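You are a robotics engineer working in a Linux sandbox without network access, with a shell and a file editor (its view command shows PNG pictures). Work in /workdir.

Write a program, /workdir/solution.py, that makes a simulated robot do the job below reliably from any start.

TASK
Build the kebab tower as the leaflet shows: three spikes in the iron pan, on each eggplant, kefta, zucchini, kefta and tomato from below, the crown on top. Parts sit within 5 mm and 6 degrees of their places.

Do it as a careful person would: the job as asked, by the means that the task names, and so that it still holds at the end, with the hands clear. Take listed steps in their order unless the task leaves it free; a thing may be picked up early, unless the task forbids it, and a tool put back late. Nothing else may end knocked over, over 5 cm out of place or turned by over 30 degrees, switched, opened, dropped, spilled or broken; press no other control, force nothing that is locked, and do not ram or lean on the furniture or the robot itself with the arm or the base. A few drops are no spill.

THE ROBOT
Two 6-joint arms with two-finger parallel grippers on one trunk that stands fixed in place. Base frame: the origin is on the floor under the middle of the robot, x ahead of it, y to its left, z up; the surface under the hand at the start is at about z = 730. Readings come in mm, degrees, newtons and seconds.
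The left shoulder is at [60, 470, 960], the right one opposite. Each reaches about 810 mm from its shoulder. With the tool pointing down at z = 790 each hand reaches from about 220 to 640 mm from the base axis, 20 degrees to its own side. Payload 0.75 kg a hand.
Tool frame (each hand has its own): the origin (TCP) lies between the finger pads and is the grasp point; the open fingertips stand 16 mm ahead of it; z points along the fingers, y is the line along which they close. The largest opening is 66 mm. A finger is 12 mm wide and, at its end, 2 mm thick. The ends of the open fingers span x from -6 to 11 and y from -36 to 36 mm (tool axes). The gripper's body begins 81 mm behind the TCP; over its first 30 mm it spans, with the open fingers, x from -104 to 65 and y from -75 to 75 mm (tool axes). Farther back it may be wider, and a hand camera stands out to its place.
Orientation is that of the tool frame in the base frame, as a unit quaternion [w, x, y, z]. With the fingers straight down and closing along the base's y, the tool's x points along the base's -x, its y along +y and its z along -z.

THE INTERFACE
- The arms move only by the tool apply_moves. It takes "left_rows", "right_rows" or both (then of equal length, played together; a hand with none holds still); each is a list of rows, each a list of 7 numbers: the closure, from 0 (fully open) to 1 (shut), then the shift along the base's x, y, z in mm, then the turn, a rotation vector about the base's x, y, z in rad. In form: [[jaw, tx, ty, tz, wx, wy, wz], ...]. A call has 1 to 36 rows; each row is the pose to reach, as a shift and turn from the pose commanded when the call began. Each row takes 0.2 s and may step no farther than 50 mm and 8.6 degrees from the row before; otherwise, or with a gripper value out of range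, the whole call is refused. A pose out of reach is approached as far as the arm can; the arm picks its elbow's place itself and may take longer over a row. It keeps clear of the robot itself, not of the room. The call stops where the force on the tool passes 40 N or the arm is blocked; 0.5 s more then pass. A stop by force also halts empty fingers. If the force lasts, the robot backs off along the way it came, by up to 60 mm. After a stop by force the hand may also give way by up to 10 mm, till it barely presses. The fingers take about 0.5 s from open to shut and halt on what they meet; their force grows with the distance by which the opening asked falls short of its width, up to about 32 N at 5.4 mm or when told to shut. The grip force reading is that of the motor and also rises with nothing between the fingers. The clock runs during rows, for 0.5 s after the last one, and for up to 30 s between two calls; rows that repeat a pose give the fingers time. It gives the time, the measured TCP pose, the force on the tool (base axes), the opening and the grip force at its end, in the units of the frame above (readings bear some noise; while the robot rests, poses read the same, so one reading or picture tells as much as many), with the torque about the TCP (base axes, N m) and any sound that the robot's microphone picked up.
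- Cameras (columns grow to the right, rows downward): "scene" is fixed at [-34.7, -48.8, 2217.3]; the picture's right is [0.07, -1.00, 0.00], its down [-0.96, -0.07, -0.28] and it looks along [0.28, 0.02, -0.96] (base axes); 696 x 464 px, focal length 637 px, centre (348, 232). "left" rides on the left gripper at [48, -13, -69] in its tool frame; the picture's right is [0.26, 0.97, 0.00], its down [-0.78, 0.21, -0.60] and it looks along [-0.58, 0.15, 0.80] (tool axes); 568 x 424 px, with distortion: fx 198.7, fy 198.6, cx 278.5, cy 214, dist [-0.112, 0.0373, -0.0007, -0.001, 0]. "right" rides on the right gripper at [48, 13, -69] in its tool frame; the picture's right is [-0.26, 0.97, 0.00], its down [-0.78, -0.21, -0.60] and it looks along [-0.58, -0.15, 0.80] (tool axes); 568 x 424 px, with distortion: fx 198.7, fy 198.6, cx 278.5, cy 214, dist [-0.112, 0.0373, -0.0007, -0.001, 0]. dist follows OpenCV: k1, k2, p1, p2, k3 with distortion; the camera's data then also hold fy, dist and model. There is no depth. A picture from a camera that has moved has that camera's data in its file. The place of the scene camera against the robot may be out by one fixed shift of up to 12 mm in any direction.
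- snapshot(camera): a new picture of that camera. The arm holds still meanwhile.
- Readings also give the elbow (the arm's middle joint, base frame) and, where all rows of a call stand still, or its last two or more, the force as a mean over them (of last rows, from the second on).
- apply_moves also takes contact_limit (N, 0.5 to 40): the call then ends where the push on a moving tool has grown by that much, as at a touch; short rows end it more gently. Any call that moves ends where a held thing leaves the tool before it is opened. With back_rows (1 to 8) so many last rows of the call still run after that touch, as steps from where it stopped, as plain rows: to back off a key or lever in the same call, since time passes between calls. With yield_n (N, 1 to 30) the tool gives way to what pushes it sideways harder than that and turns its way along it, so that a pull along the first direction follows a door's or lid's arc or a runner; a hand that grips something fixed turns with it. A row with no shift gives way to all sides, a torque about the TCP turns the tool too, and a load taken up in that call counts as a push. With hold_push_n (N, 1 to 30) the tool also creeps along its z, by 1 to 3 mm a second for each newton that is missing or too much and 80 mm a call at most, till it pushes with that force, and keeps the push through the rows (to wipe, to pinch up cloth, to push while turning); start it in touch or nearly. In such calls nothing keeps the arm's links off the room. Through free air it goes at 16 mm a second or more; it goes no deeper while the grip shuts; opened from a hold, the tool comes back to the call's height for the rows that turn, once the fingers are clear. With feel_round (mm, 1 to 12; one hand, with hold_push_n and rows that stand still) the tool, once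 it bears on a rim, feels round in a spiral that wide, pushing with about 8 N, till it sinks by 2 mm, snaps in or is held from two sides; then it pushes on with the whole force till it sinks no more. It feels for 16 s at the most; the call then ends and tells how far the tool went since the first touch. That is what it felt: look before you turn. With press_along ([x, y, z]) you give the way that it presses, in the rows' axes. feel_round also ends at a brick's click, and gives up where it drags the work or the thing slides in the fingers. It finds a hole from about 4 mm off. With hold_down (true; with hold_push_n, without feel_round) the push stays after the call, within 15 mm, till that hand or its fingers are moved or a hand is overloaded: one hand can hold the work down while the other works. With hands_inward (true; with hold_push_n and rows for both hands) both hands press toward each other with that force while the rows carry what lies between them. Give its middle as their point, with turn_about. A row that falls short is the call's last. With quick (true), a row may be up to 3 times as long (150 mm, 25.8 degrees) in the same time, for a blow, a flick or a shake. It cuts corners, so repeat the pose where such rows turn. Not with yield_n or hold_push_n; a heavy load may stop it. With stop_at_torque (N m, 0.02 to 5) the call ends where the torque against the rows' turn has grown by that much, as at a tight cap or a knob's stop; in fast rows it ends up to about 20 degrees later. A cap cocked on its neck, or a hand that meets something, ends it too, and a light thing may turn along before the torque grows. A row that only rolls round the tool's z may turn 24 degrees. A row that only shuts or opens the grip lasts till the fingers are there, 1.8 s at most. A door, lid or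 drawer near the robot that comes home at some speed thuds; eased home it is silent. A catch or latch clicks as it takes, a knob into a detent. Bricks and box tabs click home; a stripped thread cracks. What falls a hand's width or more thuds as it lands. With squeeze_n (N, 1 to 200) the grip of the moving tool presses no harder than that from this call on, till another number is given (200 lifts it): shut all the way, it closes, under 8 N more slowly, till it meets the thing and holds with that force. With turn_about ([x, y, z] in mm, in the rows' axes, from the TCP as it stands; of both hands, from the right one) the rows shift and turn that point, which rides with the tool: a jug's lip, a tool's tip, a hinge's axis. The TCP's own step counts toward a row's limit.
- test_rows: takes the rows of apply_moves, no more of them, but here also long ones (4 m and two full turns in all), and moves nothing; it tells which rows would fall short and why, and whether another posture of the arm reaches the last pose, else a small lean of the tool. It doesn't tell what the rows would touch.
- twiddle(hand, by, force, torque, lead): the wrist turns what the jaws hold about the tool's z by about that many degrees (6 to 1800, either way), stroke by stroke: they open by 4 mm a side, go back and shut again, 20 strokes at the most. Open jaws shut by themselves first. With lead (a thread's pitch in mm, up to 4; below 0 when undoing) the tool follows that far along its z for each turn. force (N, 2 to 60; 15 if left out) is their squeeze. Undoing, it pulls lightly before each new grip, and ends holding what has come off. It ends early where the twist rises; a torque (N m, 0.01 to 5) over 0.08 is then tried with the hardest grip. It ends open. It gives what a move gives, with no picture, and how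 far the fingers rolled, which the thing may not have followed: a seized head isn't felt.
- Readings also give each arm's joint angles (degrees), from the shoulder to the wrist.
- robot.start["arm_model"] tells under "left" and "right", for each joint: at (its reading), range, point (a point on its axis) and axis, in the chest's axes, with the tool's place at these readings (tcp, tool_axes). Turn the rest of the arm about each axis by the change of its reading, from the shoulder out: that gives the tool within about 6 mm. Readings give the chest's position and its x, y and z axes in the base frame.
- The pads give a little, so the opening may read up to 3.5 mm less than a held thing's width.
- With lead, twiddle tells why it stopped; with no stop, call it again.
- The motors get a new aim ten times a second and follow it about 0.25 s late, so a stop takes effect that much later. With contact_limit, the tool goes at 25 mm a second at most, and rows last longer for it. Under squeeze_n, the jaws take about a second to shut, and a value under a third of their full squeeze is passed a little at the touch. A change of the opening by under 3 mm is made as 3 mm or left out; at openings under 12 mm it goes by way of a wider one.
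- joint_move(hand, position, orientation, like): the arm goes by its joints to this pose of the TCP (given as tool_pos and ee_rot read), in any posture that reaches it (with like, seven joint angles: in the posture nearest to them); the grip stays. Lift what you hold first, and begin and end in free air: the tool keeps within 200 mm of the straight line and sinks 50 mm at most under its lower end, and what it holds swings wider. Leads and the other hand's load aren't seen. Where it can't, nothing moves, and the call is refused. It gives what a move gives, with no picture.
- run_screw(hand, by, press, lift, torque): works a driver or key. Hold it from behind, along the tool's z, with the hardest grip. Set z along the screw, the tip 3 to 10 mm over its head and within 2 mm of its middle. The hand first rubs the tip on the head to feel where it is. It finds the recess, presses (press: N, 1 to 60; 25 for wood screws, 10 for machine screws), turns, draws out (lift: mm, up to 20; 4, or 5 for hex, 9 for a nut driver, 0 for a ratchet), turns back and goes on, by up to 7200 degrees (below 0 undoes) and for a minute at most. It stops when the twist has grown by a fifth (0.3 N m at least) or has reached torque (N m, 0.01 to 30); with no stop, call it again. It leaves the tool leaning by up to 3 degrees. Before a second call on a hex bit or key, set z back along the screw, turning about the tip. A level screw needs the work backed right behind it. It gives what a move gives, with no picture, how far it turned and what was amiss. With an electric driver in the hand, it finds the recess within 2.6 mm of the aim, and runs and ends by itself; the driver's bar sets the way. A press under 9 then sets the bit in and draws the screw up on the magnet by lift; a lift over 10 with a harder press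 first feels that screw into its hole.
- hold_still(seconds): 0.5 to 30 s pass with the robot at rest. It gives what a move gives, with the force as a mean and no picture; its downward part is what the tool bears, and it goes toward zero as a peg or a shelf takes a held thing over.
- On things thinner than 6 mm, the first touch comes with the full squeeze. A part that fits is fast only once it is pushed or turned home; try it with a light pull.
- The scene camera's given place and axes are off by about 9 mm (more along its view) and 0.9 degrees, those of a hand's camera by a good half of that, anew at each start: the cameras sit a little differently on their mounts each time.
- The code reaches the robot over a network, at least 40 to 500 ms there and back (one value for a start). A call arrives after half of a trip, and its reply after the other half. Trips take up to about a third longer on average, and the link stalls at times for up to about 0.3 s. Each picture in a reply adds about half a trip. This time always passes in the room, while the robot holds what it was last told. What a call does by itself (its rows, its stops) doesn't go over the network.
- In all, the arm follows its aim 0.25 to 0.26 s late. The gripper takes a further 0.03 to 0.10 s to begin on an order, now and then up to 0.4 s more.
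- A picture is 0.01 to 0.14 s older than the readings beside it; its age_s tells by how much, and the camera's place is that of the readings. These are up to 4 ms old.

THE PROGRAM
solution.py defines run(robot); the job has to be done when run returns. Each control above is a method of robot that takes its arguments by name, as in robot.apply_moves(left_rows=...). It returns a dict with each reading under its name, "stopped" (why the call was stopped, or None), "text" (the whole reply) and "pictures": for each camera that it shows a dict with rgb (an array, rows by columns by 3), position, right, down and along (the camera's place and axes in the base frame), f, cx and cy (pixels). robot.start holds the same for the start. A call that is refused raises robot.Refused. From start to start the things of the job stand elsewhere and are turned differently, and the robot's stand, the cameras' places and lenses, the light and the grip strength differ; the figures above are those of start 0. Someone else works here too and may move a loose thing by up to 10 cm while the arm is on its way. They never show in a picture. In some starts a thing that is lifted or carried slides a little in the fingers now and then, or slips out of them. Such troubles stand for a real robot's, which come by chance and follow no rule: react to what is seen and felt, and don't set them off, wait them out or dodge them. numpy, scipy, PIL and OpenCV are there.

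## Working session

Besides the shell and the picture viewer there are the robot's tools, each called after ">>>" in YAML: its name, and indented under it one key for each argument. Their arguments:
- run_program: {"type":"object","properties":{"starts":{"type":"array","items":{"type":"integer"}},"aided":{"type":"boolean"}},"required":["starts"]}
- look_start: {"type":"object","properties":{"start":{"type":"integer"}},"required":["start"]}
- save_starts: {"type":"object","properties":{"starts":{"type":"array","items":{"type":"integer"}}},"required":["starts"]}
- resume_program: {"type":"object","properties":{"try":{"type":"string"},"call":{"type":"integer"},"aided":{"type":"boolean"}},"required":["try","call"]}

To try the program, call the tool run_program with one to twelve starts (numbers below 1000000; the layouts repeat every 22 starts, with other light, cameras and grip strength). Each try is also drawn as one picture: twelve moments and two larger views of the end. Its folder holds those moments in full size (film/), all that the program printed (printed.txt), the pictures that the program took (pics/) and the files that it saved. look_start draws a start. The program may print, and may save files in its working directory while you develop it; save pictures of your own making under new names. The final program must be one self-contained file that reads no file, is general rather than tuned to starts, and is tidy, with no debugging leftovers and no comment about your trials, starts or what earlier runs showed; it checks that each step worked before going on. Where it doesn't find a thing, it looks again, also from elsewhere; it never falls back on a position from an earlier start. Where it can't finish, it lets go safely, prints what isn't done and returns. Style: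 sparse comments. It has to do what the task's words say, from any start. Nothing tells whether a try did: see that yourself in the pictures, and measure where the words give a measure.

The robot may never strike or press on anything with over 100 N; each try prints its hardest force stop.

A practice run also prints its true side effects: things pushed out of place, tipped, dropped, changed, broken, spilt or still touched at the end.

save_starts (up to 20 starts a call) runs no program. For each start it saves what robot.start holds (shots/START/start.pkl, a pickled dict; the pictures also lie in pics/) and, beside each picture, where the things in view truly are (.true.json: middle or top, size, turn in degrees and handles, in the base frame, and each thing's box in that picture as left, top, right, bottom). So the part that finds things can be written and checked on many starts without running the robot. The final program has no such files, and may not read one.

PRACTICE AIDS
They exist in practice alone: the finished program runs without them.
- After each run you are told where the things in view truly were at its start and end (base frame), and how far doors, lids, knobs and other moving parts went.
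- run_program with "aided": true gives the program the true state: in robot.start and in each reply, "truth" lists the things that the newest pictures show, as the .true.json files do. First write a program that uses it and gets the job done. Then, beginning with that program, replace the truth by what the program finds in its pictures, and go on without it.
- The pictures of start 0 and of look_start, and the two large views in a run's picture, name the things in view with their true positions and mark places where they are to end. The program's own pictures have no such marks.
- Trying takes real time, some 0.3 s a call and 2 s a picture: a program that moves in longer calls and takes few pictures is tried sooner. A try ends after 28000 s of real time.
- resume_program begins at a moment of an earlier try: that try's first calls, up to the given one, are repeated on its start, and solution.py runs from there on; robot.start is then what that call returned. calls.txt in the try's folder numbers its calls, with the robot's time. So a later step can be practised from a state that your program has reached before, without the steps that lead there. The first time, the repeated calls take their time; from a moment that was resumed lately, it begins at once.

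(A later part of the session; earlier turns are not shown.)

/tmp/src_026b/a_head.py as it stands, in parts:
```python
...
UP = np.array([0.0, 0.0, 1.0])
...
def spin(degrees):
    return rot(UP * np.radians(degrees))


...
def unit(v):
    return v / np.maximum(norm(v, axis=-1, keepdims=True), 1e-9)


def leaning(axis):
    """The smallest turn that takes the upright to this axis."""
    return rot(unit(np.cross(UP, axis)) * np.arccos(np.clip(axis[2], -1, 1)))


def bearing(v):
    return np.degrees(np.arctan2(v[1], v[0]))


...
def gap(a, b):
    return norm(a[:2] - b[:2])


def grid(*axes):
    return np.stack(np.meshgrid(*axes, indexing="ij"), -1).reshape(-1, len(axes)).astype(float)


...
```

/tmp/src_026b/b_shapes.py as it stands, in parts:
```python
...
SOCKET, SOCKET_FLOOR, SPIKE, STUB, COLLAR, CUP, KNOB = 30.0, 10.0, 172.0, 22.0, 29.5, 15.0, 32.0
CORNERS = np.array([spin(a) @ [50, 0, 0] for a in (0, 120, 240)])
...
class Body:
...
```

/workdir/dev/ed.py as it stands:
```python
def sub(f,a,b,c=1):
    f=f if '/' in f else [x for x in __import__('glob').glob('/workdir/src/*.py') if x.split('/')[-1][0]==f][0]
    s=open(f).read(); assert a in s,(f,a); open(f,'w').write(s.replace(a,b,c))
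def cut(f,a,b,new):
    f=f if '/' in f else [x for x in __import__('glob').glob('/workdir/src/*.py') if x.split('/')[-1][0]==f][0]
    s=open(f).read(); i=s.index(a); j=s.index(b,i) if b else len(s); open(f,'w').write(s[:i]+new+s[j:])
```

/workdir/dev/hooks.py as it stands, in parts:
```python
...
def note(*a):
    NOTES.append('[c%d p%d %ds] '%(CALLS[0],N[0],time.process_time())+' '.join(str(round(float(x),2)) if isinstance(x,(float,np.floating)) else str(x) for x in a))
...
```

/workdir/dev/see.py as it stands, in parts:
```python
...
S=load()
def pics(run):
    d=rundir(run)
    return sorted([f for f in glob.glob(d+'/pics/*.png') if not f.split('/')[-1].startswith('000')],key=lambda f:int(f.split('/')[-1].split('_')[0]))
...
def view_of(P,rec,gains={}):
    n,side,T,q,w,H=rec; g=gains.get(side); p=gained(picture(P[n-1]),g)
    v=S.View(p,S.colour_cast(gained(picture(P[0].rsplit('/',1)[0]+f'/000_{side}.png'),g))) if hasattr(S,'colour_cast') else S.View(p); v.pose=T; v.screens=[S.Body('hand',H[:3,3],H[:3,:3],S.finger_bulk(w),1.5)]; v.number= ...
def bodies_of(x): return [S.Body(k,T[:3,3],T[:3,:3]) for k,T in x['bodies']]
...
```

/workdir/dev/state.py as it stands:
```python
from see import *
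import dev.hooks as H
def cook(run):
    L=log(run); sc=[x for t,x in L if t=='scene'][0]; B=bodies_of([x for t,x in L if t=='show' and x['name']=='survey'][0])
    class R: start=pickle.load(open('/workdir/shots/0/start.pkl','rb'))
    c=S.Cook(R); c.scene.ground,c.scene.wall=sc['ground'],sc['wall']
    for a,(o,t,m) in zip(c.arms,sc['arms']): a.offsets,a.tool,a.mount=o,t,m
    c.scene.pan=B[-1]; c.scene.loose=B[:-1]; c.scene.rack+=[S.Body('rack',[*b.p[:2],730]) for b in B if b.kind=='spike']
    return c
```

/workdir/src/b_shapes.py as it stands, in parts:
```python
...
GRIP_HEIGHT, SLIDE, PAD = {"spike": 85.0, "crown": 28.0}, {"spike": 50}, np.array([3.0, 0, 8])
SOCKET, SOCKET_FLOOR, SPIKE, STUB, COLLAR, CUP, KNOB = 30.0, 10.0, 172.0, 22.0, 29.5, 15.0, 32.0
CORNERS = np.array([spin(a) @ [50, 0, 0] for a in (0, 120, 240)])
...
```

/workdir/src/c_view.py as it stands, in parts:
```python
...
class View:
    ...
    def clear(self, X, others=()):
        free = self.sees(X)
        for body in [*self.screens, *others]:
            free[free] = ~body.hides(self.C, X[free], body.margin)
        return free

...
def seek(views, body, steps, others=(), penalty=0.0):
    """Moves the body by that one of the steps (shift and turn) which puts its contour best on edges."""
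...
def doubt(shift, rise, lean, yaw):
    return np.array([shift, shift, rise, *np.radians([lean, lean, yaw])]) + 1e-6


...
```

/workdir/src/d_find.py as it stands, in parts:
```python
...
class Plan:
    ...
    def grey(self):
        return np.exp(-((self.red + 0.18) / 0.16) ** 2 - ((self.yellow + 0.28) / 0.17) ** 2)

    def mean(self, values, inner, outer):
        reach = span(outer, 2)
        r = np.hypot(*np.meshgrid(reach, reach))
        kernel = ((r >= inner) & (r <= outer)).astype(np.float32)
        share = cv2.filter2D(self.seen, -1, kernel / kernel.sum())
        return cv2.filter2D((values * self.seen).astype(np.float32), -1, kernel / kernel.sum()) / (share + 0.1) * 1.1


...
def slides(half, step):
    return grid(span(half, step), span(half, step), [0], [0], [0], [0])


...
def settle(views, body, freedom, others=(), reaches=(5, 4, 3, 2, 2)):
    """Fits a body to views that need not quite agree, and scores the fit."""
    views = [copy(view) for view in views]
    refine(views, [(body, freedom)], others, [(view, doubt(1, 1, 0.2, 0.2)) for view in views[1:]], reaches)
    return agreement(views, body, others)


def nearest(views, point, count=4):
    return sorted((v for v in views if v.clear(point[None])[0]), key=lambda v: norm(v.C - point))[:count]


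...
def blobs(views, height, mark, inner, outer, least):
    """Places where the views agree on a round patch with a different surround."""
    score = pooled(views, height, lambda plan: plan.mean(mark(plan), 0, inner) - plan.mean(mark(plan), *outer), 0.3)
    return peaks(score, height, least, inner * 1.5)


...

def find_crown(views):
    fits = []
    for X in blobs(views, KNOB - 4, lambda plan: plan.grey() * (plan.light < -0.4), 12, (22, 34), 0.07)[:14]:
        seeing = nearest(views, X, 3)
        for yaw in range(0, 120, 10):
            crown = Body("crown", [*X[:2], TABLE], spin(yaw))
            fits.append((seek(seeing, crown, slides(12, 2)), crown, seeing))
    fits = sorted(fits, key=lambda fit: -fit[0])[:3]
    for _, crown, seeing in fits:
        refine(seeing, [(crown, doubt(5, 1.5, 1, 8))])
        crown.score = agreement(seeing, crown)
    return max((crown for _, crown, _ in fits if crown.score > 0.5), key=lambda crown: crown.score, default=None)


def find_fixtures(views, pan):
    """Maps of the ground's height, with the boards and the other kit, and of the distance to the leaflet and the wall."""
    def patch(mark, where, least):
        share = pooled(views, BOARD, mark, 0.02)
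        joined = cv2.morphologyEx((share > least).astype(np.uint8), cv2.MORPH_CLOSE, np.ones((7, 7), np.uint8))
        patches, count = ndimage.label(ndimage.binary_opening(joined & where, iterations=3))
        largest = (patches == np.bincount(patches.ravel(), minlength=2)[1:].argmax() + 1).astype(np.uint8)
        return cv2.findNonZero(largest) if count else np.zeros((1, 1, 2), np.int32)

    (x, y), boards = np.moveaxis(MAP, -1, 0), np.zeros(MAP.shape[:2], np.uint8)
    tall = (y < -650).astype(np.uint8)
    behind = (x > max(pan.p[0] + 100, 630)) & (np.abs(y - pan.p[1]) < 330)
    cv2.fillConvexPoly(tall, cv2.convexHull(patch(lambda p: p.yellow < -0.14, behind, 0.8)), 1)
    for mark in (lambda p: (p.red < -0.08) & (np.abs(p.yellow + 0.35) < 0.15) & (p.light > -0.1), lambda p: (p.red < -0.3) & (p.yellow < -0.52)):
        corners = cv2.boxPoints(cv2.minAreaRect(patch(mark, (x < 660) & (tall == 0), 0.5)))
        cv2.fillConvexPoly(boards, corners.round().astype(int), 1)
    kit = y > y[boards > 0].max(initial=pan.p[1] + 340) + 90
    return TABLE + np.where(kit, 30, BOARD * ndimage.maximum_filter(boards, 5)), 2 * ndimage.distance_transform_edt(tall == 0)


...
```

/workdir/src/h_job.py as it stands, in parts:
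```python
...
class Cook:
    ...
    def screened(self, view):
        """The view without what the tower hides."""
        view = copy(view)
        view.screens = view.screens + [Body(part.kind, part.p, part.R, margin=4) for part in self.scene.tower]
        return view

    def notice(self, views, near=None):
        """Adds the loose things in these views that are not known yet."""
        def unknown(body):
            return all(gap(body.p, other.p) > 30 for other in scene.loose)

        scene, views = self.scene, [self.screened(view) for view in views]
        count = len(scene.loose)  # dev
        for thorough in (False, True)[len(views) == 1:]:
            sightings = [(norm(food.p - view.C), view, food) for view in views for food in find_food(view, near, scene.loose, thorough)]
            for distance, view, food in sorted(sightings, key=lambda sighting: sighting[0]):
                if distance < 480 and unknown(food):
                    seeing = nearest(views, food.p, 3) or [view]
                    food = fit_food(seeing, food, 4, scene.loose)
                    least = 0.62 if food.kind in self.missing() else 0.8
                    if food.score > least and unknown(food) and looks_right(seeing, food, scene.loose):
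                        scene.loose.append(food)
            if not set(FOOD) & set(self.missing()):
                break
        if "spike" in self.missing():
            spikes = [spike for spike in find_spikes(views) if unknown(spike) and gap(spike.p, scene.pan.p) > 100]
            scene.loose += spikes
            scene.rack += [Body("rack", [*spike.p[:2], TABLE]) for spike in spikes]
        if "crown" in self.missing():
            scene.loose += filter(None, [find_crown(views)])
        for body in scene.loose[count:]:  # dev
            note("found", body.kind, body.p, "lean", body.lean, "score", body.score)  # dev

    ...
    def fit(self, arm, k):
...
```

View /workdir/v/a.png

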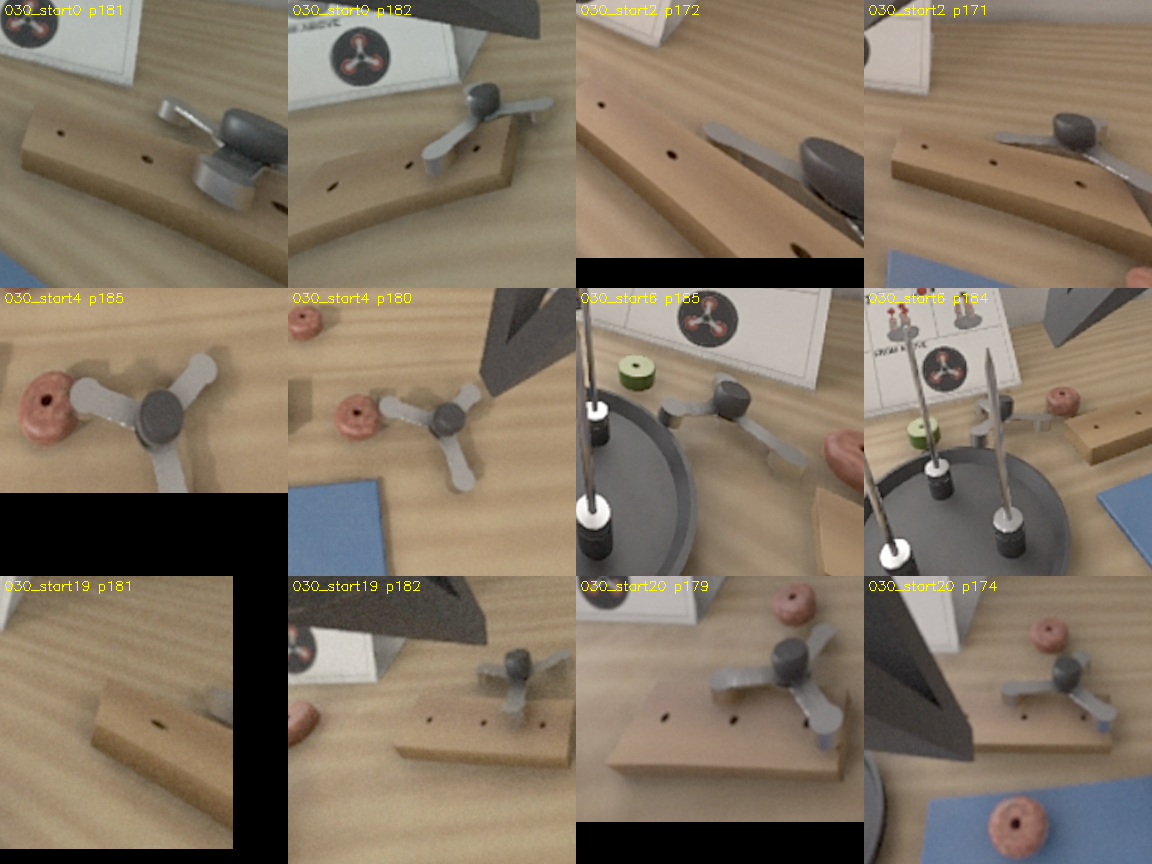

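```bash
cd /workdir/dev; python3 - <<'EOF'
from ed import *
cut('d','def find_crown(','def find_fixtures(','''def fit_crown(views, knob, others, props):
    """Fits a crown whose knob shows at a place and whose cups may each stand so high on something."""
    sight, fits = views[0].C - knob, []
    for yaw, *lifts in grid(np.arange(0, 120, 10), props, props, props):
        feet = CORNERS @ spin(yaw).T + np.outer(lifts, UP)
        axis = unit(np.cross(feet[1] - feet[0], feet[2] - feet[0]))
        crown = Body("crown", knob + sight * np.mean(lifts) / sight[2] - KNOB * axis, leaning(axis) @ spin(yaw))
        fits.append((seek(views, crown, slides(12, 2), others), crown))
    crowns = [crown for _, crown in sorted(fits, key=lambda fit: -fit[0])[:len(props) ** 2]]
    for crown in crowns:
        crown.score = settle(views, crown, doubt(5, 1.5, 1, 8) if len(props) == 1 else doubt(5, 4, 5, 8), others)
    return max(crowns, key=lambda crown: crown.score)


def find_crown(views, others=()):
    places = blobs(views, KNOB, lambda plan: plan.grey() * (plan.light < -0.4), 12, (22, 34), 0.07)[:14]
    fits = [(fit_crown(seeing, X, others, [0]), seeing, X) for X in places if (seeing := nearest(views, X, 3))]
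    fits.sort(key=lambda fit: -fit[0].score)
    crowns = [crown for crown, _, _ in fits]
    if crowns and crowns[0].score < 0.8:
        crowns += [fit_crown(seeing, X, others, [0, 23]) for _, seeing, X in fits[:4]]
    note("crowns", [(c.p.round(), round(c.lean), round(c.score, 2)) for c in crowns[:3] + crowns[len(fits):]])  # dev
    return max((crown for crown in crowns if crown.score > 0.55), key=lambda crown: crown.score, default=None)


''')
sub('b','22.0, 29.5, 15.0, 32.0','22.0, 29.5, 15.0, 28.0')
sub('h','[find_crown(views)]','[find_crown(views, scene.bodies + scene.rack)]')
EOF
grep -n "KNOB" ../src/*.py | cut -c1-110
cat > t54.py <<'EOF'
# crown finder on every survey of some runs
from state import *
for run in sys.argv[2:]:
    P=pics(run); c=cook(run); X=[x for t,x in log(run) if t=='show' and x['name']=='survey']
    for i,x in list(enumerate(X))[eval('slice(%s)'%sys.argv[1])]:
        B=bodies_of(x); sc=c.scene; sc.loose=[b for b in B if b.kind in S.FOOD or b.kind=='spike' and S.gap(b.p,sc.pan.p)>90]; sc.stacks=[[b] for b in B if b.kind=='spike' and S.gap(b.p,sc.pan.p)<90]
        V=[c.screened(view_of(P,r)) for r in x['views']]; t=time.process_time(); H.NOTES.clear()
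        k=S.find_crown(V,sc.bodies+sc.rack); old=[b.p.round() for b in B if b.kind=='crown']
        print(run[4:],i,'old',*old,'new',*([k.p.round(),'lean %.0f yaw %.0f score %.2f'%(k.lean,S.bearing(k.R[:,0])%120,k.score)] if k else [None]),re.findall(r'\((0\.\d+|1\.0)\)',H.NOTES[-1]) if (re:=__import__('re')) else 0,'%.0fs'%(time.process_time()-t),flush=True)
EOF
(python3 t54.py 2,9 030_start0 030_start2 030_start4 > /tmp/a0.txt & python3 t54.py 2,9 030_start6 030_start19 030_start20 > /tmp/a1.txt; wait); cat /tmp/a0.txt /tmp/a1.txt | tr -d "',"
```

```text
../src/b_shapes.py:52:SOCKET, SOCKET_FLOOR, SPIKE, STUB, COLLAR, CUP, KNOB = 30.0, 10.0, 172.0, 22.0, 29.5, 15
../src/d_find.py:273:        crown = Body("crown", knob + sight * np.mean(lifts) / sight[2] - KNOB * axis, lea
../src/d_find.py:282:    places = blobs(views, KNOB, lambda plan: plan.grey() * (plan.light < -0.4), 12, (22, 
start0 2 old [ 643. -354.  731.] new [ 643. -354.  731.] lean 0 yaw 14 score 0.85 [0.85 0.4 0.35] 6s
start0 3 old new [ 620. -259.  743.] lean 18 yaw 42 score 0.82 [0.37 0.36 0.35 0.82 0.32 0.38 0.34] 12s
start0 4 old new [ 621. -259.  742.] lean 19 yaw 42 score 0.80 [0.45 0.4 0.36 0.8 0.42 0.35 0.39] 12s
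start0 5 old new [ 620. -259.  743.] lean 18 yaw 42 score 0.86 [0.45 0.35 0.31 0.86 0.35 0.43 0.38] 11s
start0 6 old new [ 620. -259.  742.] lean 20 yaw 43 score 0.77 [0.38 0.36 0.3 0.77 0.42 0.34 0.52] 10s
start0 7 old new [ 621. -259.  742.] lean 19 yaw 43 score 0.79 [0.42 0.39 0.33 0.79 0.39 0.37 0.31] 12s
start0 8 old new [ 621. -259.  743.] lean 19 yaw 43 score 0.81 [0.43 0.38 0.36 0.81 0.39 0.42 0.35] 12s
start2 2 old [ 610. -268.  731.] new [ 607. -269.  737.] lean 11 yaw 92 score 0.86 [0.55 0.41 0.37 0.86 0.42 0.45 0.36] 12s
start2 3 old [ 610. -266.  731.] new [ 607. -269.  737.] lean 10 yaw 92 score 0.84 [0.54 0.4 0.38 0.84 0.49 0.39 0.33] 11s
start2 4 old [ 611. -266.  731.] new [ 607. -269.  737.] lean 11 yaw 92 score 0.86 [0.56 0.42 0.38 0.86 0.43 0.45 0.35] 11s
start2 5 old [ 610. -267.  730.] new [ 605. -269.  739.] lean 11 yaw 93 score 0.86 [0.59 0.39 0.32 0.86 0.37 0.39 0.44] 12s
start2 6 old [ 617. -271.  730.] new [ 606. -269.  737.] lean 11 yaw 92 score 0.84 [0.56 0.43 0.36 0.84 0.49 0.42 0.36] 11s
start2 7 old [ 610. -267.  732.] new [ 606. -269.  738.] lean 11 yaw 92 score 0.85 [0.58 0.44 0.38 0.85 0.43 0.32 0.47] 11s
start2 8 old new [ 605. -268.  738.] lean 11 yaw 88 score 0.82 [0.53 0.38 0.34 0.82 0.51 0.39 0.39] 12s
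start4 2 old [ 516. -431.  730.] new [ 515. -428.  738.] lean 14 yaw 71 score 0.89 [0.64 0.43 0.37 0.89 0.35 0.43 0.29] 11s
start4 3 old [ 517. -436.  732.] new [ 516. -428.  737.] lean 13 yaw 71 score 0.87 [0.58 0.41 0.34 0.87 0.42 0.38 0.37] 11s
start4 4 old [ 517. -431.  730.] new [ 514. -428.  740.] lean 14 yaw 71 score 0.92 [0.58 0.38 0.36 0.92 0.37 0.42 0.38] 12s
start4 5 old [ 515. -430.  730.] new [ 515. -428.  739.] lean 14 yaw 71 score 0.92 [0.68 0.36 0.34 0.92 0.33 0.35 0.36] 11s
start4 6 old [ 515. -431.  731.] new [ 515. -428.  739.] lean 14 yaw 71 score 0.92 [0.63 0.36 0.34 0.92 0.46 0.43 0.37] 11s
start4 7 old [ 516. -431.  730.] new [ 515. -428.  738.] lean 14 yaw 71 score 0.93 [0.69 0.33 0.31 0.93 0.3 0.33 0.42] 11s
start4 8 old [ 516. -436.  733.] new [ 515. -428.  739.] lean 14 yaw 71 score 0.89 [0.54 0.43 0.37 0.89 0.44 0.45 0.37] 11s
start6 2 old [ 611. -176.  733.] new [ 603. -172.  738.] lean 14 yaw 12 score 0.86 [0.61 0.42 0.4 0.86 0.39 0.4 0.44] 13s
start6 3 old [ 615. -174.  731.] new [ 604. -172.  737.] lean 13 yaw 12 score 0.86 [0.54 0.35 0.33 0.86 0.39 0.37 0.37] 12s
start6 4 old [ 608. -175.  731.] new [ 604. -173.  737.] lean 13 yaw 12 score 0.87 [0.54 0.39 0.36 0.87 0.43 0.38 0.31] 12s
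start6 5 old [ 614. -176.  732.] new [ 604. -172.  737.] lean 14 yaw 12 score 0.86 [0.49 0.41 0.39 0.86 0.46 0.43 0.36] 12s
start6 6 old [ 614. -176.  732.] new [ 603. -173.  738.] lean 14 yaw 12 score 0.86 [0.57 0.4 0.36 0.86 0.43 0.45 0.35] 12s
start6 7 old [ 608. -173.  730.] new [ 602. -173.  739.] lean 14 yaw 12 score 0.85 [0.54 0.41 0.4 0.85 0.45 0.39 0.32] 11s
start6 8 old [ 614. -176.  731.] new [ 603. -172.  738.] lean 14 yaw 12 score 0.87 [0.6 0.39 0.36 0.87 0.4 0.35 0.46] 12s
start19 2 old [ 655. -357.  731.] new [ 643. -356.  739.] lean 19 yaw 65 score 0.81 [0.6 0.35 0.35 0.81 0.34 0.45 0.36] 11s
start19 3 old new [ 644. -357.  739.] lean 19 yaw 65 score 0.77 [0.49 0.4 0.36 0.77 0.42 0.42 0.4] 11s
start19 4 old new [ 643. -357.  739.] lean 19 yaw 65 score 0.78 [0.5 0.37 0.37 0.78 0.37 0.39 0.39] 11s
start19 5 old [ 652. -363.  730.] new [ 644. -356.  738.] lean 18 yaw 65 score 0.77 [0.39 0.37 0.36 0.42 0.77 0.38 0.41] 10s
start19 6 old [ 656. -357.  731.] new [ 645. -356.  737.] lean 18 yaw 65 score 0.82 [0.49 0.47 0.36 0.47 0.82 0.54 0.38] 9s
start19 7 old new [ 642. -357.  740.] lean 19 yaw 65 score 0.79 [0.49 0.42 0.36 0.79 0.41 0.43 0.35] 11s
start19 8 old new [ 645. -356.  736.] lean 18 yaw 66 score 0.78 [0.48 0.43 0.4 0.78 0.4 0.4 0.41] 9s
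start20 2 old new [ 565. -357.  751.] lean 18 yaw 96 score 0.83 [0.36 0.35 0.32 0.41 0.83 0.39 0.3] 11s
start20 3 old new [ 565. -357.  752.] lean 18 yaw 96 score 0.79 [0.4 0.34 0.32 0.79 0.43 0.35 0.32] 12s
start20 4 old new [ 565. -357.  752.] lean 18 yaw 96 score 0.82 [0.39 0.32 0.31 0.82 0.31 0.36 0.42] 12s
start20 5 old new [ 566. -357.  752.] lean 18 yaw 96 score 0.86 [0.37 0.31 0.3 0.41 0.31 0.41 0.86] 12s
start20 6 old new [ 565. -357.  752.] lean 18 yaw 96 score 0.84 [0.37 0.36 0.33 0.34 0.41 0.42 0.84] 12s
start20 7 old new [ 566. -357.  751.] lean 18 yaw 96 score 0.85 [0.43 0.35 0.34 0.85 0.41 0.37 0.33] 12s
start20 8 old new [ 566. -357.  751.] lean 18 yaw 96 score 0.80 [0.42 0.38 0.38 0.39 0.39 0.8 0.38] 12s
```

```bash
cd /workdir; ls; ls dev | head -100; wc -l src/*.py; cat dev/t54.py; cat dev/x7.py; ls runs 2>/dev/null | tail -5
```

```text
dev
pics
runs
shots
solution.py
src
src_v1
start0
v
__pycache__
build.py
cal.pkl
cam.py
col.py
crowns.pkl
e30.py
e31.py
ed.py
fit.pkl
hooks.py
kin.py
lib0.py
lint.py
mock.py
mont.py
plays.py
pnp.pkl
pnp.py
ref.pkl
see.py
shapefit.py
slides.py
state.py
stats.py
summ.py
t1.py
t10.py
t11.py
t12.py
t13.py
t14.py
t15.py
t16.py
t17.py
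t18.py
t19.py
t2.py
t20.py
t21.py
t22.py
t23.py
t24.py
t25.py
t26.py
t27.py
t28.py
t29.py
t3.py
t30.py
t31.py
t32.py
t33.py
t34.py
t35.py
t36.py
t37.py
t38.py
t39.py
t4.py
t40.py
t41.py
t42.py
t43.py
t44.py
t45.py
t46.py
t47.py
t48.py
t49.py
t5.py
t50.py
t51.py
t52.py
t53.py
t54.py
t6.py
t7.py
t8.py
t9.py
util.py
why.py
x1.py
x2.py
x3.py
x4.py
x5.py
x6.py
x7.py
zoom.py
   63 src/a_head.py
  139 src/b_shapes.py
  195 src/c_view.py
  314 src/d_find.py
  183 src/e_arm.py
   65 src/f_calib.py
  213 src/g_plan.py
  528 src/h_job.py
 1700 total
# crown finder on every survey of some runs
from state import *
for run in sys.argv[2:]:
    P=pics(run); c=cook(run); X=[x for t,x in log(run) if t=='show' and x['name']=='survey']
    for i,x in list(enumerate(X))[eval('slice(%s)'%sys.argv[1])]:
        B=bodies_of(x); sc=c.scene; sc.loose=[b for b in B if b.kind in S.FOOD or b.kind=='spike' and S.gap(b.p,sc.pan.p)>90]; sc.stacks=[[b] for b in B if b.kind=='spike' and S.gap(b.p,sc.pan.p)<90]
        V=[c.screened(view_of(P,r)) for r in x['views']]; t=time.process_time(); H.NOTES.clear()
        k=S.find_crown(V,sc.bodies+sc.rack); old=[b.p.round() for b in B if b.kind=='crown']
        print(run[4:],i,'old',*old,'new',*([k.p.round(),'lean %.0f yaw %.0f score %.2f'%(k.lean,S.bearing(k.R[:,0])%120,k.score)] if k else [None]),re.findall(r'\((0\.\d+|1\.0)\)',H.NOTES[-1]) if (re:=__import__('re')) else 0,'%.0fs'%(time.process_time()-t),flush=True)
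# fault injection: spikes and crown only; the crown is let go in motion, three times
LAYERS = []
Cook.clear_site = lambda self: None
_drive = Cook.drive
def drive(self, arm, goal):
    if not hasattr(self, "rng"):
        self.rng, self.drops = np.random.default_rng(int(arm.robot.start["pictures"]["scene"]["rgb"].sum())), 0
    if arm.load and arm.load.kind == "crown" and gap(goal[:3, 3], self.scene.pan.p) < 110 and self.drops < 3:
        self.drops += 1
        other = self.other(arm)
        route = self.scene.route(arm, goal, balls(other, other.q, other.width, other.load))
        path = np.vstack([arm.sweep(a, b) for a, b in zip(route, route[1:]) if norm(a - b) > 1e-4])
        X = (arm.place(path) @ arm.hold)[:, :3, 3]
        last = int((norm((X - self.scene.pan.p)[:, :2], axis=1) > 130).sum())
        n = min(int(self.rng.integers(2, max(3, last if self.drops > 1 else min(last, 12)))), 30)
        real = arm.robot
        class Slipping:
            Refused = real.Refused
            def apply_moves(s, **a):
                rows = a[arm.side + "_rows"]
                for row in rows[max(n - 1, 0):]: row[0] = 1 - 36 / 66
                return dict(real.apply_moves(**a), stopped="the held thing left the tool")
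        if not arm.synced: arm.sync()
        note("INJECT drop crown at row", n, "of", len(path), X[min(n, len(X) - 1)])
        arm.robot = Slipping()
        try: arm.play(path[:n + 2])
        finally: arm.robot = real
    return _drive(self, arm, goal)
Cook.drive = drive
030_start3
030_start4
030_start5
030_start6
030_start7
```

```bash
cd /workdir; cat src/d_find.py
```

```text
# ---------------------------------------------------------------- finding things on the table

AREA = (np.arange(215, 800, 2.0), np.arange(-660, 520, 2.0))
MAP = grid(*AREA).reshape(len(AREA[0]), len(AREA[1]), 2)
WOOD = np.float32([0.21, 0.33, 4.6, 0])


class Plan:
    """A view laid flat on a level plane, in colours relative to the table's wood."""

    def __init__(self, view, height):
        self.X = np.dstack([MAP, np.full(MAP.shape[:2], TABLE + height)])
        coarse = self.X[::2, ::2].reshape(-1, 3)
        seen = view.clear(coarse) & (unit(view.C - coarse)[:, 2] > 0.35)
        self.seen = np.kron(seen.reshape(self.X[::2, ::2].shape[:2]), np.ones((2, 2)))[:MAP.shape[0], :MAP.shape[1]]
        self.seen = self.seen.astype(np.float32)
        self.red, self.yellow, self.light, self.glare = cv2.split(sample(view.tint, view.project(self.X)) - wood(view))

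    def grey(self):
        return np.exp(-((self.red + 0.18) / 0.16) ** 2 - ((self.yellow + 0.28) / 0.17) ** 2)

    def mean(self, values, inner, outer):
        reach = span(outer, 2)
        r = np.hypot(*np.meshgrid(reach, reach))
        kernel = ((r >= inner) & (r <= outer)).astype(np.float32)
        share = cv2.filter2D(self.seen, -1, kernel / kernel.sum())
        return cv2.filter2D((values * self.seen).astype(np.float32), -1, kernel / kernel.sum()) / (share + 0.1) * 1.1


def peaks(score, height, least, apart, where=True):
    top = (score == ndimage.maximum_filter(score, int(apart) | 1)) & (score > least) & where
    return np.c_[MAP[top], np.full(top.sum(), TABLE + height)][np.argsort(-score[top])]


def wood(view):
    """The tints of the table top: its lightness in this view, and a hue halfway between the usual one and that seen."""
    X = grid(np.arange(250, 800, 8), np.arange(-600, 600, 8), [TABLE])
    seen = sample(view.tint, view.project(X[view.sees(X)]))
    woody = (np.abs(seen - WOOD)[:, :3] < [0.14, 0.15, 1.1]).all(1)
    return WOOD + np.float32([0.5, 0.5, 1, 0]) * (np.median(seen[woody], 0) - WOOD if woody.sum() > 60 else 0)


def likeness(red, yellow, light, glare):
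    """For each food, 0..1: how much these tints, taken relative to wood, are those of its flesh or skin."""
    def like(own_red, own_yellow, red_spread, yellow_spread):
        return np.exp(-((red - own_red) / red_spread) ** 2 - ((yellow - own_yellow) / yellow_spread) ** 2)

    return {
        "eggplant": np.max([glare, like(-0.13, -0.08, 0.07, 0.13), (light < -0.4) * like(0.1, -0.52, 0.22, 0.25)], 0),
        "zucchini": np.max([glare, like(-0.23, -0.01, 0.07, 0.14), (red < -0.15) * (yellow > np.maximum(red + 0.25, -0.15))], 0),
        "kefta": np.maximum(like(0.3, -0.12, 0.19, 0.15), like(0.12, -0.27, 0.1, 0.1)) * (light > -1.2),
        "tomato": np.clip((red - 0.4) / 0.2, 0, 1) * (yellow > -0.3),
    }


def looks_right(views, food, others=(), least=0.24):
    """Whether the colours are this food's in at least half of the views that show it."""
    X = food.at(np.vstack([food.solids[0].points * k for k in (0.35, 0.6, 0.85)]))
    votes = []
    for view in views:
        seen = X[view.clear(X, others)]
        if len(seen) >= 20:
            shares = {kind: mark.mean() for kind, mark in likeness(*(sample(view.tint, view.project(seen)) - wood(view)).T).items()}
            votes.append(shares[food.kind] >= max(least, 0.85 * max(shares.values())))
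    return 2 * sum(votes) >= max(len(votes), 1)


def food_marks(view):
    plan, tops = Plan(view, 14), Plan(view, 25)
    bores = peaks(tops.mean(tops.glare, 8, 16) - tops.mean(tops.glare, 0, 3), 25, 0.5, 21, tops.seen > 0)[:6]
    found = [(kind, X - 11 * UP) for X in bores for kind in ("eggplant", "zucchini")]
    for kind, mark in likeness(plan.red, plan.yellow, plan.light, plan.glare).items():
        radius = FOOD[kind][0]
        score = plan.mean(mark, 0, 0.85 * radius) - plan.mean(mark, 1.5 * radius, 2 * radius)
        found += [(kind, X) for X in peaks(score, 14, 0.25, 21, plan.seen > 0)[:12]]
    return found


def fit_food(views, food, reach, others=(), thorough=True):
    """Fits food that lies flat, leans on something or stands on its rim, and scores the fit."""
    radius, half = FOOD[food.kind]
    leans = [UP] + [spin(a) @ [0.28, 0, 0.96] for a in range(0, 360, 60)]
    rims = [spin(a) @ [1, 0, 0] for a in range(0, 180, 30)]
    sight, fits = views[0].C - food.p, []
    for axes in ([food.axis], leans, rims)[:3 if thorough else 1]:
        for axis in axes:
            rise = (radius - half) * (int(abs(axis[2]) < 0.5) - int(food.lean > 60))
            fresh = Body(food.kind, food.p + sight * rise / max(sight[2], 0.4 * norm(sight)), leaning(axis))
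            seek(views, fresh, slides(reach, reach / 7), others)
            fresh.score = settle(views, fresh, doubt(5, 3, 7, 7), others)
            fresh.R = leaning(fresh.axis * np.copysign(1, fresh.axis @ (food.axis if fresh.lean > 60 else UP)))
            fits.append((fresh.score - 0.04 * (fresh.lean > 30) - 0.02 * (len(fits) > 0), fresh))
        if max(score for score, _ in fits) > 0.86:
            break
    return max(fits, key=lambda fit: fit[0])[1]


def find_food(view, near=None, known=(), thorough=True):
    fits = []
    for kind, X in food_marks(view):
        if (near is None or gap(X, near) < 140) and all(gap(X, body.p) > 20 for body in known):
            food = fit_food([view], Body(kind, X), 10, known, False)
            if looks_right([view], food, known):
                fits.append(fit_food([view], food, 10, known) if thorough and 0.25 < food.score < 0.86 else food)
    found = []
    for food in sorted(fits, key=lambda food: -food.score):
        if food.score > 0.55 and looks_right([view], food, known) and all(gap(food.p, other.p) > 30 for other in found):
            found.append(food)
    return found


def slides(half, step):
    return grid(span(half, step), span(half, step), [0], [0], [0], [0])


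def swung(body, pivot, shifts, turns):
    """Steps that shift a body and then turn it about a pivot."""
    lever = body.p - pivot
    return np.c_[(rot(turns) @ (lever + shifts)[..., None])[..., 0] - lever, turns]


def agreement(views, body, others=()):
    """The mean support in the better half of the views that show the body. A spike's collar counts as much as its rod."""
    if body.solids is SHAPES["spike"]:
        return np.mean([agreement(views, Body("spike", body.p, body.R, part), others) for part in (body.solids[:1], body.solids[1:3])])
    scores = sorted(filter(None, (support(view, body, others) for view in views)))
    return np.mean(scores[len(scores) // 2:]) if scores else 0.0


def settle(views, body, freedom, others=(), reaches=(5, 4, 3, 2, 2)):
    """Fits a body to views that need not quite agree, and scores the fit."""
    views = [copy(view) for view in views]
    refine(views, [(body, freedom)], others, [(view, doubt(1, 1, 0.2, 0.2)) for view in views[1:]], reaches)
    return agreement(views, body, others)


def nearest(views, point, count=4):
    return sorted((v for v in views if v.clear(point[None])[0]), key=lambda v: norm(v.C - point))[:count]


def pooled(views, height, mark, caution):
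    """A map's mean over the views, of which the near ones count most. It fades where little is seen."""
    total, weight = 0, 0
    for view in views:
        plan = Plan(view, height)
        close = plan.seen * np.minimum(1, (300 / norm(plan.X - view.C, axis=-1)) ** 4)
        total, weight = total + close * mark(plan), weight + close
    return total / (weight + caution)


def blobs(views, height, mark, inner, outer, least):
    """Places where the views agree on a round patch with a different surround."""
    score = pooled(views, height, lambda plan: plan.mean(mark(plan), 0, inner) - plan.mean(mark(plan), *outer), 0.3)
    return peaks(score, height, least, inner * 1.5)


def find_pan(views, least=0.6):
    fits = []
    for X in blobs(views, 20, lambda plan: plan.grey() * (plan.light < -0.15), 85, (104, 124), 0.2)[:3]:
        pan, seeing = Body("pan", X - 20 * UP, solids=SHAPES["pan"][:1]), nearest(views, X)
        seek(seeing, pan, slides(21, 1.5))
        refine(seeing, [(pan, doubt(10, 2, 2, 0))])
        fits.append((agreement(seeing, pan), pan))
    score, pan = max(fits, key=lambda fit: fit[0], default=(0, None))
    return pan if score > least else None


def turn_pan(views, pan):
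    """Turns the pan so that its sockets lie on the dark holes in the views."""
    yaws, score = np.arange(0, 120, 0.5), 0
    holes = about(2, np.radians(yaws))[:, None] @ (CORNERS + (SOCKET - 1.5) * UP)[..., None]
    rim = np.array([spin(a) @ [7, 0, 1.5] for a in range(0, 360, 30)])
    for view in views:
        here = Body("pan", pan.p, solids=SHAPES["pan"][:1])
        refine([view], [(here, doubt(4, 2, 0.5, 0))])
        X = here.p + holes[..., 0]
        dip = np.percentile(sample(view.tint, view.project(X[..., None, :] + rim))[..., 2], 25, axis=-1)
        dip -= sample(view.tint, view.project(X))[..., 2]
        score = score + (np.clip(dip, -0.1, 0.5) * view.clear(X.reshape(-1, 3)).reshape(dip.shape)).sum(1)
    return Body("pan", [*pan.p[:2], TABLE], spin(yaws[np.argmax(ndimage.gaussian_filter1d(score, 2, mode="wrap"))]))


def find_spikes(views):
    """Spikes that stand in the rack."""
    found = []
    for X in blobs(views, COLLAR + 4, Plan.grey, 10, (15, 22), 0.12)[:12]:
        spike, seeing = Body("spike", X - COLLAR * UP), nearest(views, X, 3)
        rack = [Body("rack", [*X[:2], TABLE])]
        seek(seeing, spike, slides(7, 0.7), rack)
        spike.score = settle(seeing, spike, doubt(5, 1, 1, 0), rack, (3, 2, 2))
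        if spike.score > 0.65 and all(gap(spike.p, other.p) > 30 for other in found):
            found.append(spike)
    return sorted(found, key=lambda spike: -spike.score)[:3]


def changes(old, new, X):
    """0..1 for each point of a map: how surely the new view shows something there that the old one does not."""
    before, after = (sample(view.tint, view.project(X)) for view in (old, new))
    excess = np.maximum(after - cv2.dilate(before, None), cv2.erode(before, None) - after)
    return np.minimum(norm(np.maximum(excess, 0) * [10, 10, 3, 0], axis=-1), 1)


def new_lines(earlier, views, count=6):
    """Middles and directions of thin and low things that have turned up since the earlier views from the same places."""
    def strength(ends):
        return ndimage.map_coordinates(volume, np.c_[np.linspace(*ends, len(cells)), cell + np.outer(cells, way[:2])].T, order=1).sum()

    heights, total, weight = np.arange(4, 47, 6), 0, 0.3
    for old, view in zip(earlier, views):
        plan = Plan(view, 0)
        close = plan.seen * np.minimum(1, (350 / norm(plan.X - view.C, axis=-1)) ** 4)
        total, weight = total + close * np.array([changes(old, view, plan.X + h * UP) for h in heights]), weight + close
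    volume, cells, yaws, scores = (total / weight).astype(np.float32), np.arange(-43, 44), range(0, 180, 2), []
    for yaw in yaws:
        along, across = np.abs(grid(2 * cells, 2 * cells, [0]) @ spin(yaw)).T[:2].reshape(2, len(cells), -1)
        rod, flanks = (along < 80) & (across < 2), (along < 80) & (np.abs(across - 14) < 2)
        scores.append(cv2.filter2D(volume.max(0), -1, rod / rod.sum() - 0.7 * flanks / flanks.sum()))
    scores = np.array(scores)
    tops = np.argwhere(scores == ndimage.maximum_filter(scores, (15, 25, 25), mode=("wrap", "nearest", "nearest")))
    for turn, *cell in sorted(tops, key=lambda top: -scores[tuple(top)])[:count]:
        way = spin(yaws[turn])[:, 0]
        ends = np.interp(max(grid(*[np.arange(0, len(heights) - 0.9, 0.5)] * 2), key=strength), range(len(heights)), heights)
        yield np.r_[MAP[tuple(cell)], TABLE + ends.mean()], unit(SPIKE * way + (ends[1] - ends[0]) * UP)


def find_fallen_spike(earlier, views, others=()):
    fits = [fit_lying_spike(nearest(views, middle, 5), Body("spike", middle - SPIKE / 2 * way, leaning(way)), others)
            for middle, way in new_lines(earlier, views)]
    note("fallen", [(f.at([0, 0, 86]).round(), round(f.score, 2)) for f in sorted(fits, key=lambda f: -f.score)[:4]])  # dev
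    return max((spike for spike in fits if spike.score > 0.48), key=lambda spike: spike.score, default=None)


def fit_lying_spike(views, guess, others=()):
    """Lays the rod on its edges, then looks for the collar near both of its ends."""
    rod, moves, fits = Body("spike", guess.p, guess.R, guess.solids[:1]), grid(span(6, 1), np.radians(span(3, 0.75))), []
    seek(views, rod, swung(rod, rod.at(SPIKE / 2 * UP), moves[:, :1] * np.cross(UP, rod.axis), moves[:, 1:] * UP), others, 0.003)
    settle(views, rod, doubt(1, 1, 1, 1), others, (3, 2, 2))
    for end, R in ((rod.p, rod.R), (rod.at(SPIKE * UP), rod.R * [1, -1, -1])):
        collar = Body("spike", end, R, guess.solids[1:])
        seek(views, collar, np.outer(span(36, 1), [*collar.axis, 0, 0, 0]), others, 0.002)
        spike = Body("spike", collar.p, R)
        spike.score = settle(views, spike, doubt(1, 1, 1, 1), others, (3, 2, 2))
        fits.append(spike)
    return max(fits, key=lambda spike: spike.score)


def find_in_hand(view, load, hand):
    """Where a held part is, which may have slid or swung between the fingers, and how well that fits."""
    axes, pad, thin, fits = hand[:3, :3].T, hand[:3] @ [*PAD, 1], load.kind == "spike", []
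    for drop, reach in [(0, 2), *((drop, 6) for drop in range(0, SLIDE.get(load.kind, 0) + 15, 9)), (0, 12)]:
        fresh = load.copy(pose(-drop * (load.axis if thin else UP)))
        if thin:
            moves = grid(span(reach, reach / 8), span(2, 0.5), span(30 * (reach == 12), 3))
            shifts, turns = moves[:, :1] * load.axis, moves[:, 1:] @ [np.cross(load.axis, axes[1]), axes[1]]
        else:
            moves = grid(span(reach, reach / 4), span(reach, reach / 4), span(2 * reach, reach / 2))
            shifts, turns = moves[:, :2] @ axes[::2], moves[:, 2:] * axes[1]
        seek([view], fresh, swung(fresh, pad, shifts, np.radians(turns)), penalty=0.003 if thin else 0.01)
        freedom = doubt(0.15, 0.15, 0.15, 0.15) if thin else doubt(2, 2, 3, 2 * (load.kind == "crown"))
        fits.append((settle([view], fresh, freedom) - reach / 100 - (fresh.distance(pad + 4 * axes[2]) > 10), fresh))
        if fits[0][0] > (0.85 if thin else 0.72):
            break
    note("  stages", len(fits))  # dev
    return max(fits, key=lambda fit: fit[0])


def fit_crown(views, knob, others, props):
    """Fits a crown whose knob shows at a place and whose cups may each stand so high on something."""
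    sight, fits = views[0].C - knob, []
    for yaw, *lifts in grid(np.arange(0, 120, 10), props, props, props):
        feet = CORNERS @ spin(yaw).T + np.outer(lifts, UP)
        axis = unit(np.cross(feet[1] - feet[0], feet[2] - feet[0]))
        crown = Body("crown", knob + sight * np.mean(lifts) / sight[2] - KNOB * axis, leaning(axis) @ spin(yaw))
        fits.append((seek(views, crown, slides(12, 2), others), crown))
    crowns = [crown for _, crown in sorted(fits, key=lambda fit: -fit[0])[:len(props) ** 2]]
    for crown in crowns:
        crown.score = settle(views, crown, doubt(5, 1.5, 1, 8) if len(props) == 1 else doubt(5, 4, 5, 8), others)
    return max(crowns, key=lambda crown: crown.score)


def find_crown(views, others=()):
    places = blobs(views, KNOB, lambda plan: plan.grey() * (plan.light < -0.4), 12, (22, 34), 0.07)[:14]
    fits = [(fit_crown(seeing, X, others, [0]), seeing, X) for X in places if (seeing := nearest(views, X, 3))]
    fits.sort(key=lambda fit: -fit[0].score)
    crowns = [crown for crown, _, _ in fits]
    if crowns and crowns[0].score < 0.8:
        crowns += [fit_crown(seeing, X, others, [0, 23]) for _, seeing, X in fits[:4]]
    note("crowns", [(c.p.round(), round(c.lean), round(c.score, 2)) for c in crowns[:3] + crowns[len(fits):]])  # dev
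    return max((crown for crown in crowns if crown.score > 0.55), key=lambda crown: crown.score, default=None)


def find_fixtures(views, pan):
    """Maps of the ground's height, with the boards and the other kit, and of the distance to the leaflet and the wall."""
    def patch(mark, where, least):
        share = pooled(views, BOARD, mark, 0.02)
        joined = cv2.morphologyEx((share > least).astype(np.uint8), cv2.MORPH_CLOSE, np.ones((7, 7), np.uint8))
        patches, count = ndimage.label(ndimage.binary_opening(joined & where, iterations=3))
        largest = (patches == np.bincount(patches.ravel(), minlength=2)[1:].argmax() + 1).astype(np.uint8)
        return cv2.findNonZero(largest) if count else np.zeros((1, 1, 2), np.int32)

    (x, y), boards = np.moveaxis(MAP, -1, 0), np.zeros(MAP.shape[:2], np.uint8)
    tall = (y < -650).astype(np.uint8)
    behind = (x > max(pan.p[0] + 100, 630)) & (np.abs(y - pan.p[1]) < 330)
    cv2.fillConvexPoly(tall, cv2.convexHull(patch(lambda p: p.yellow < -0.14, behind, 0.8)), 1)
    for mark in (lambda p: (p.red < -0.08) & (np.abs(p.yellow + 0.35) < 0.15) & (p.light > -0.1), lambda p: (p.red < -0.3) & (p.yellow < -0.52)):
        corners = cv2.boxPoints(cv2.minAreaRect(patch(mark, (x < 660) & (tall == 0), 0.5)))
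        cv2.fillConvexPoly(boards, corners.round().astype(int), 1)
    kit = y > y[boards > 0].max(initial=pan.p[1] + 340) + 90
    return TABLE + np.where(kit, 30, BOARD * ndimage.maximum_filter(boards, 5)), 2 * ndimage.distance_transform_edt(tall == 0)


def on_map(values, X):
    cell = np.clip(((X[..., :2] - MAP[0, 0]) / 2).round().astype(int), 0, np.array(MAP.shape[:2]) - 1)
    return values[cell[..., 0], cell[..., 1]]
```

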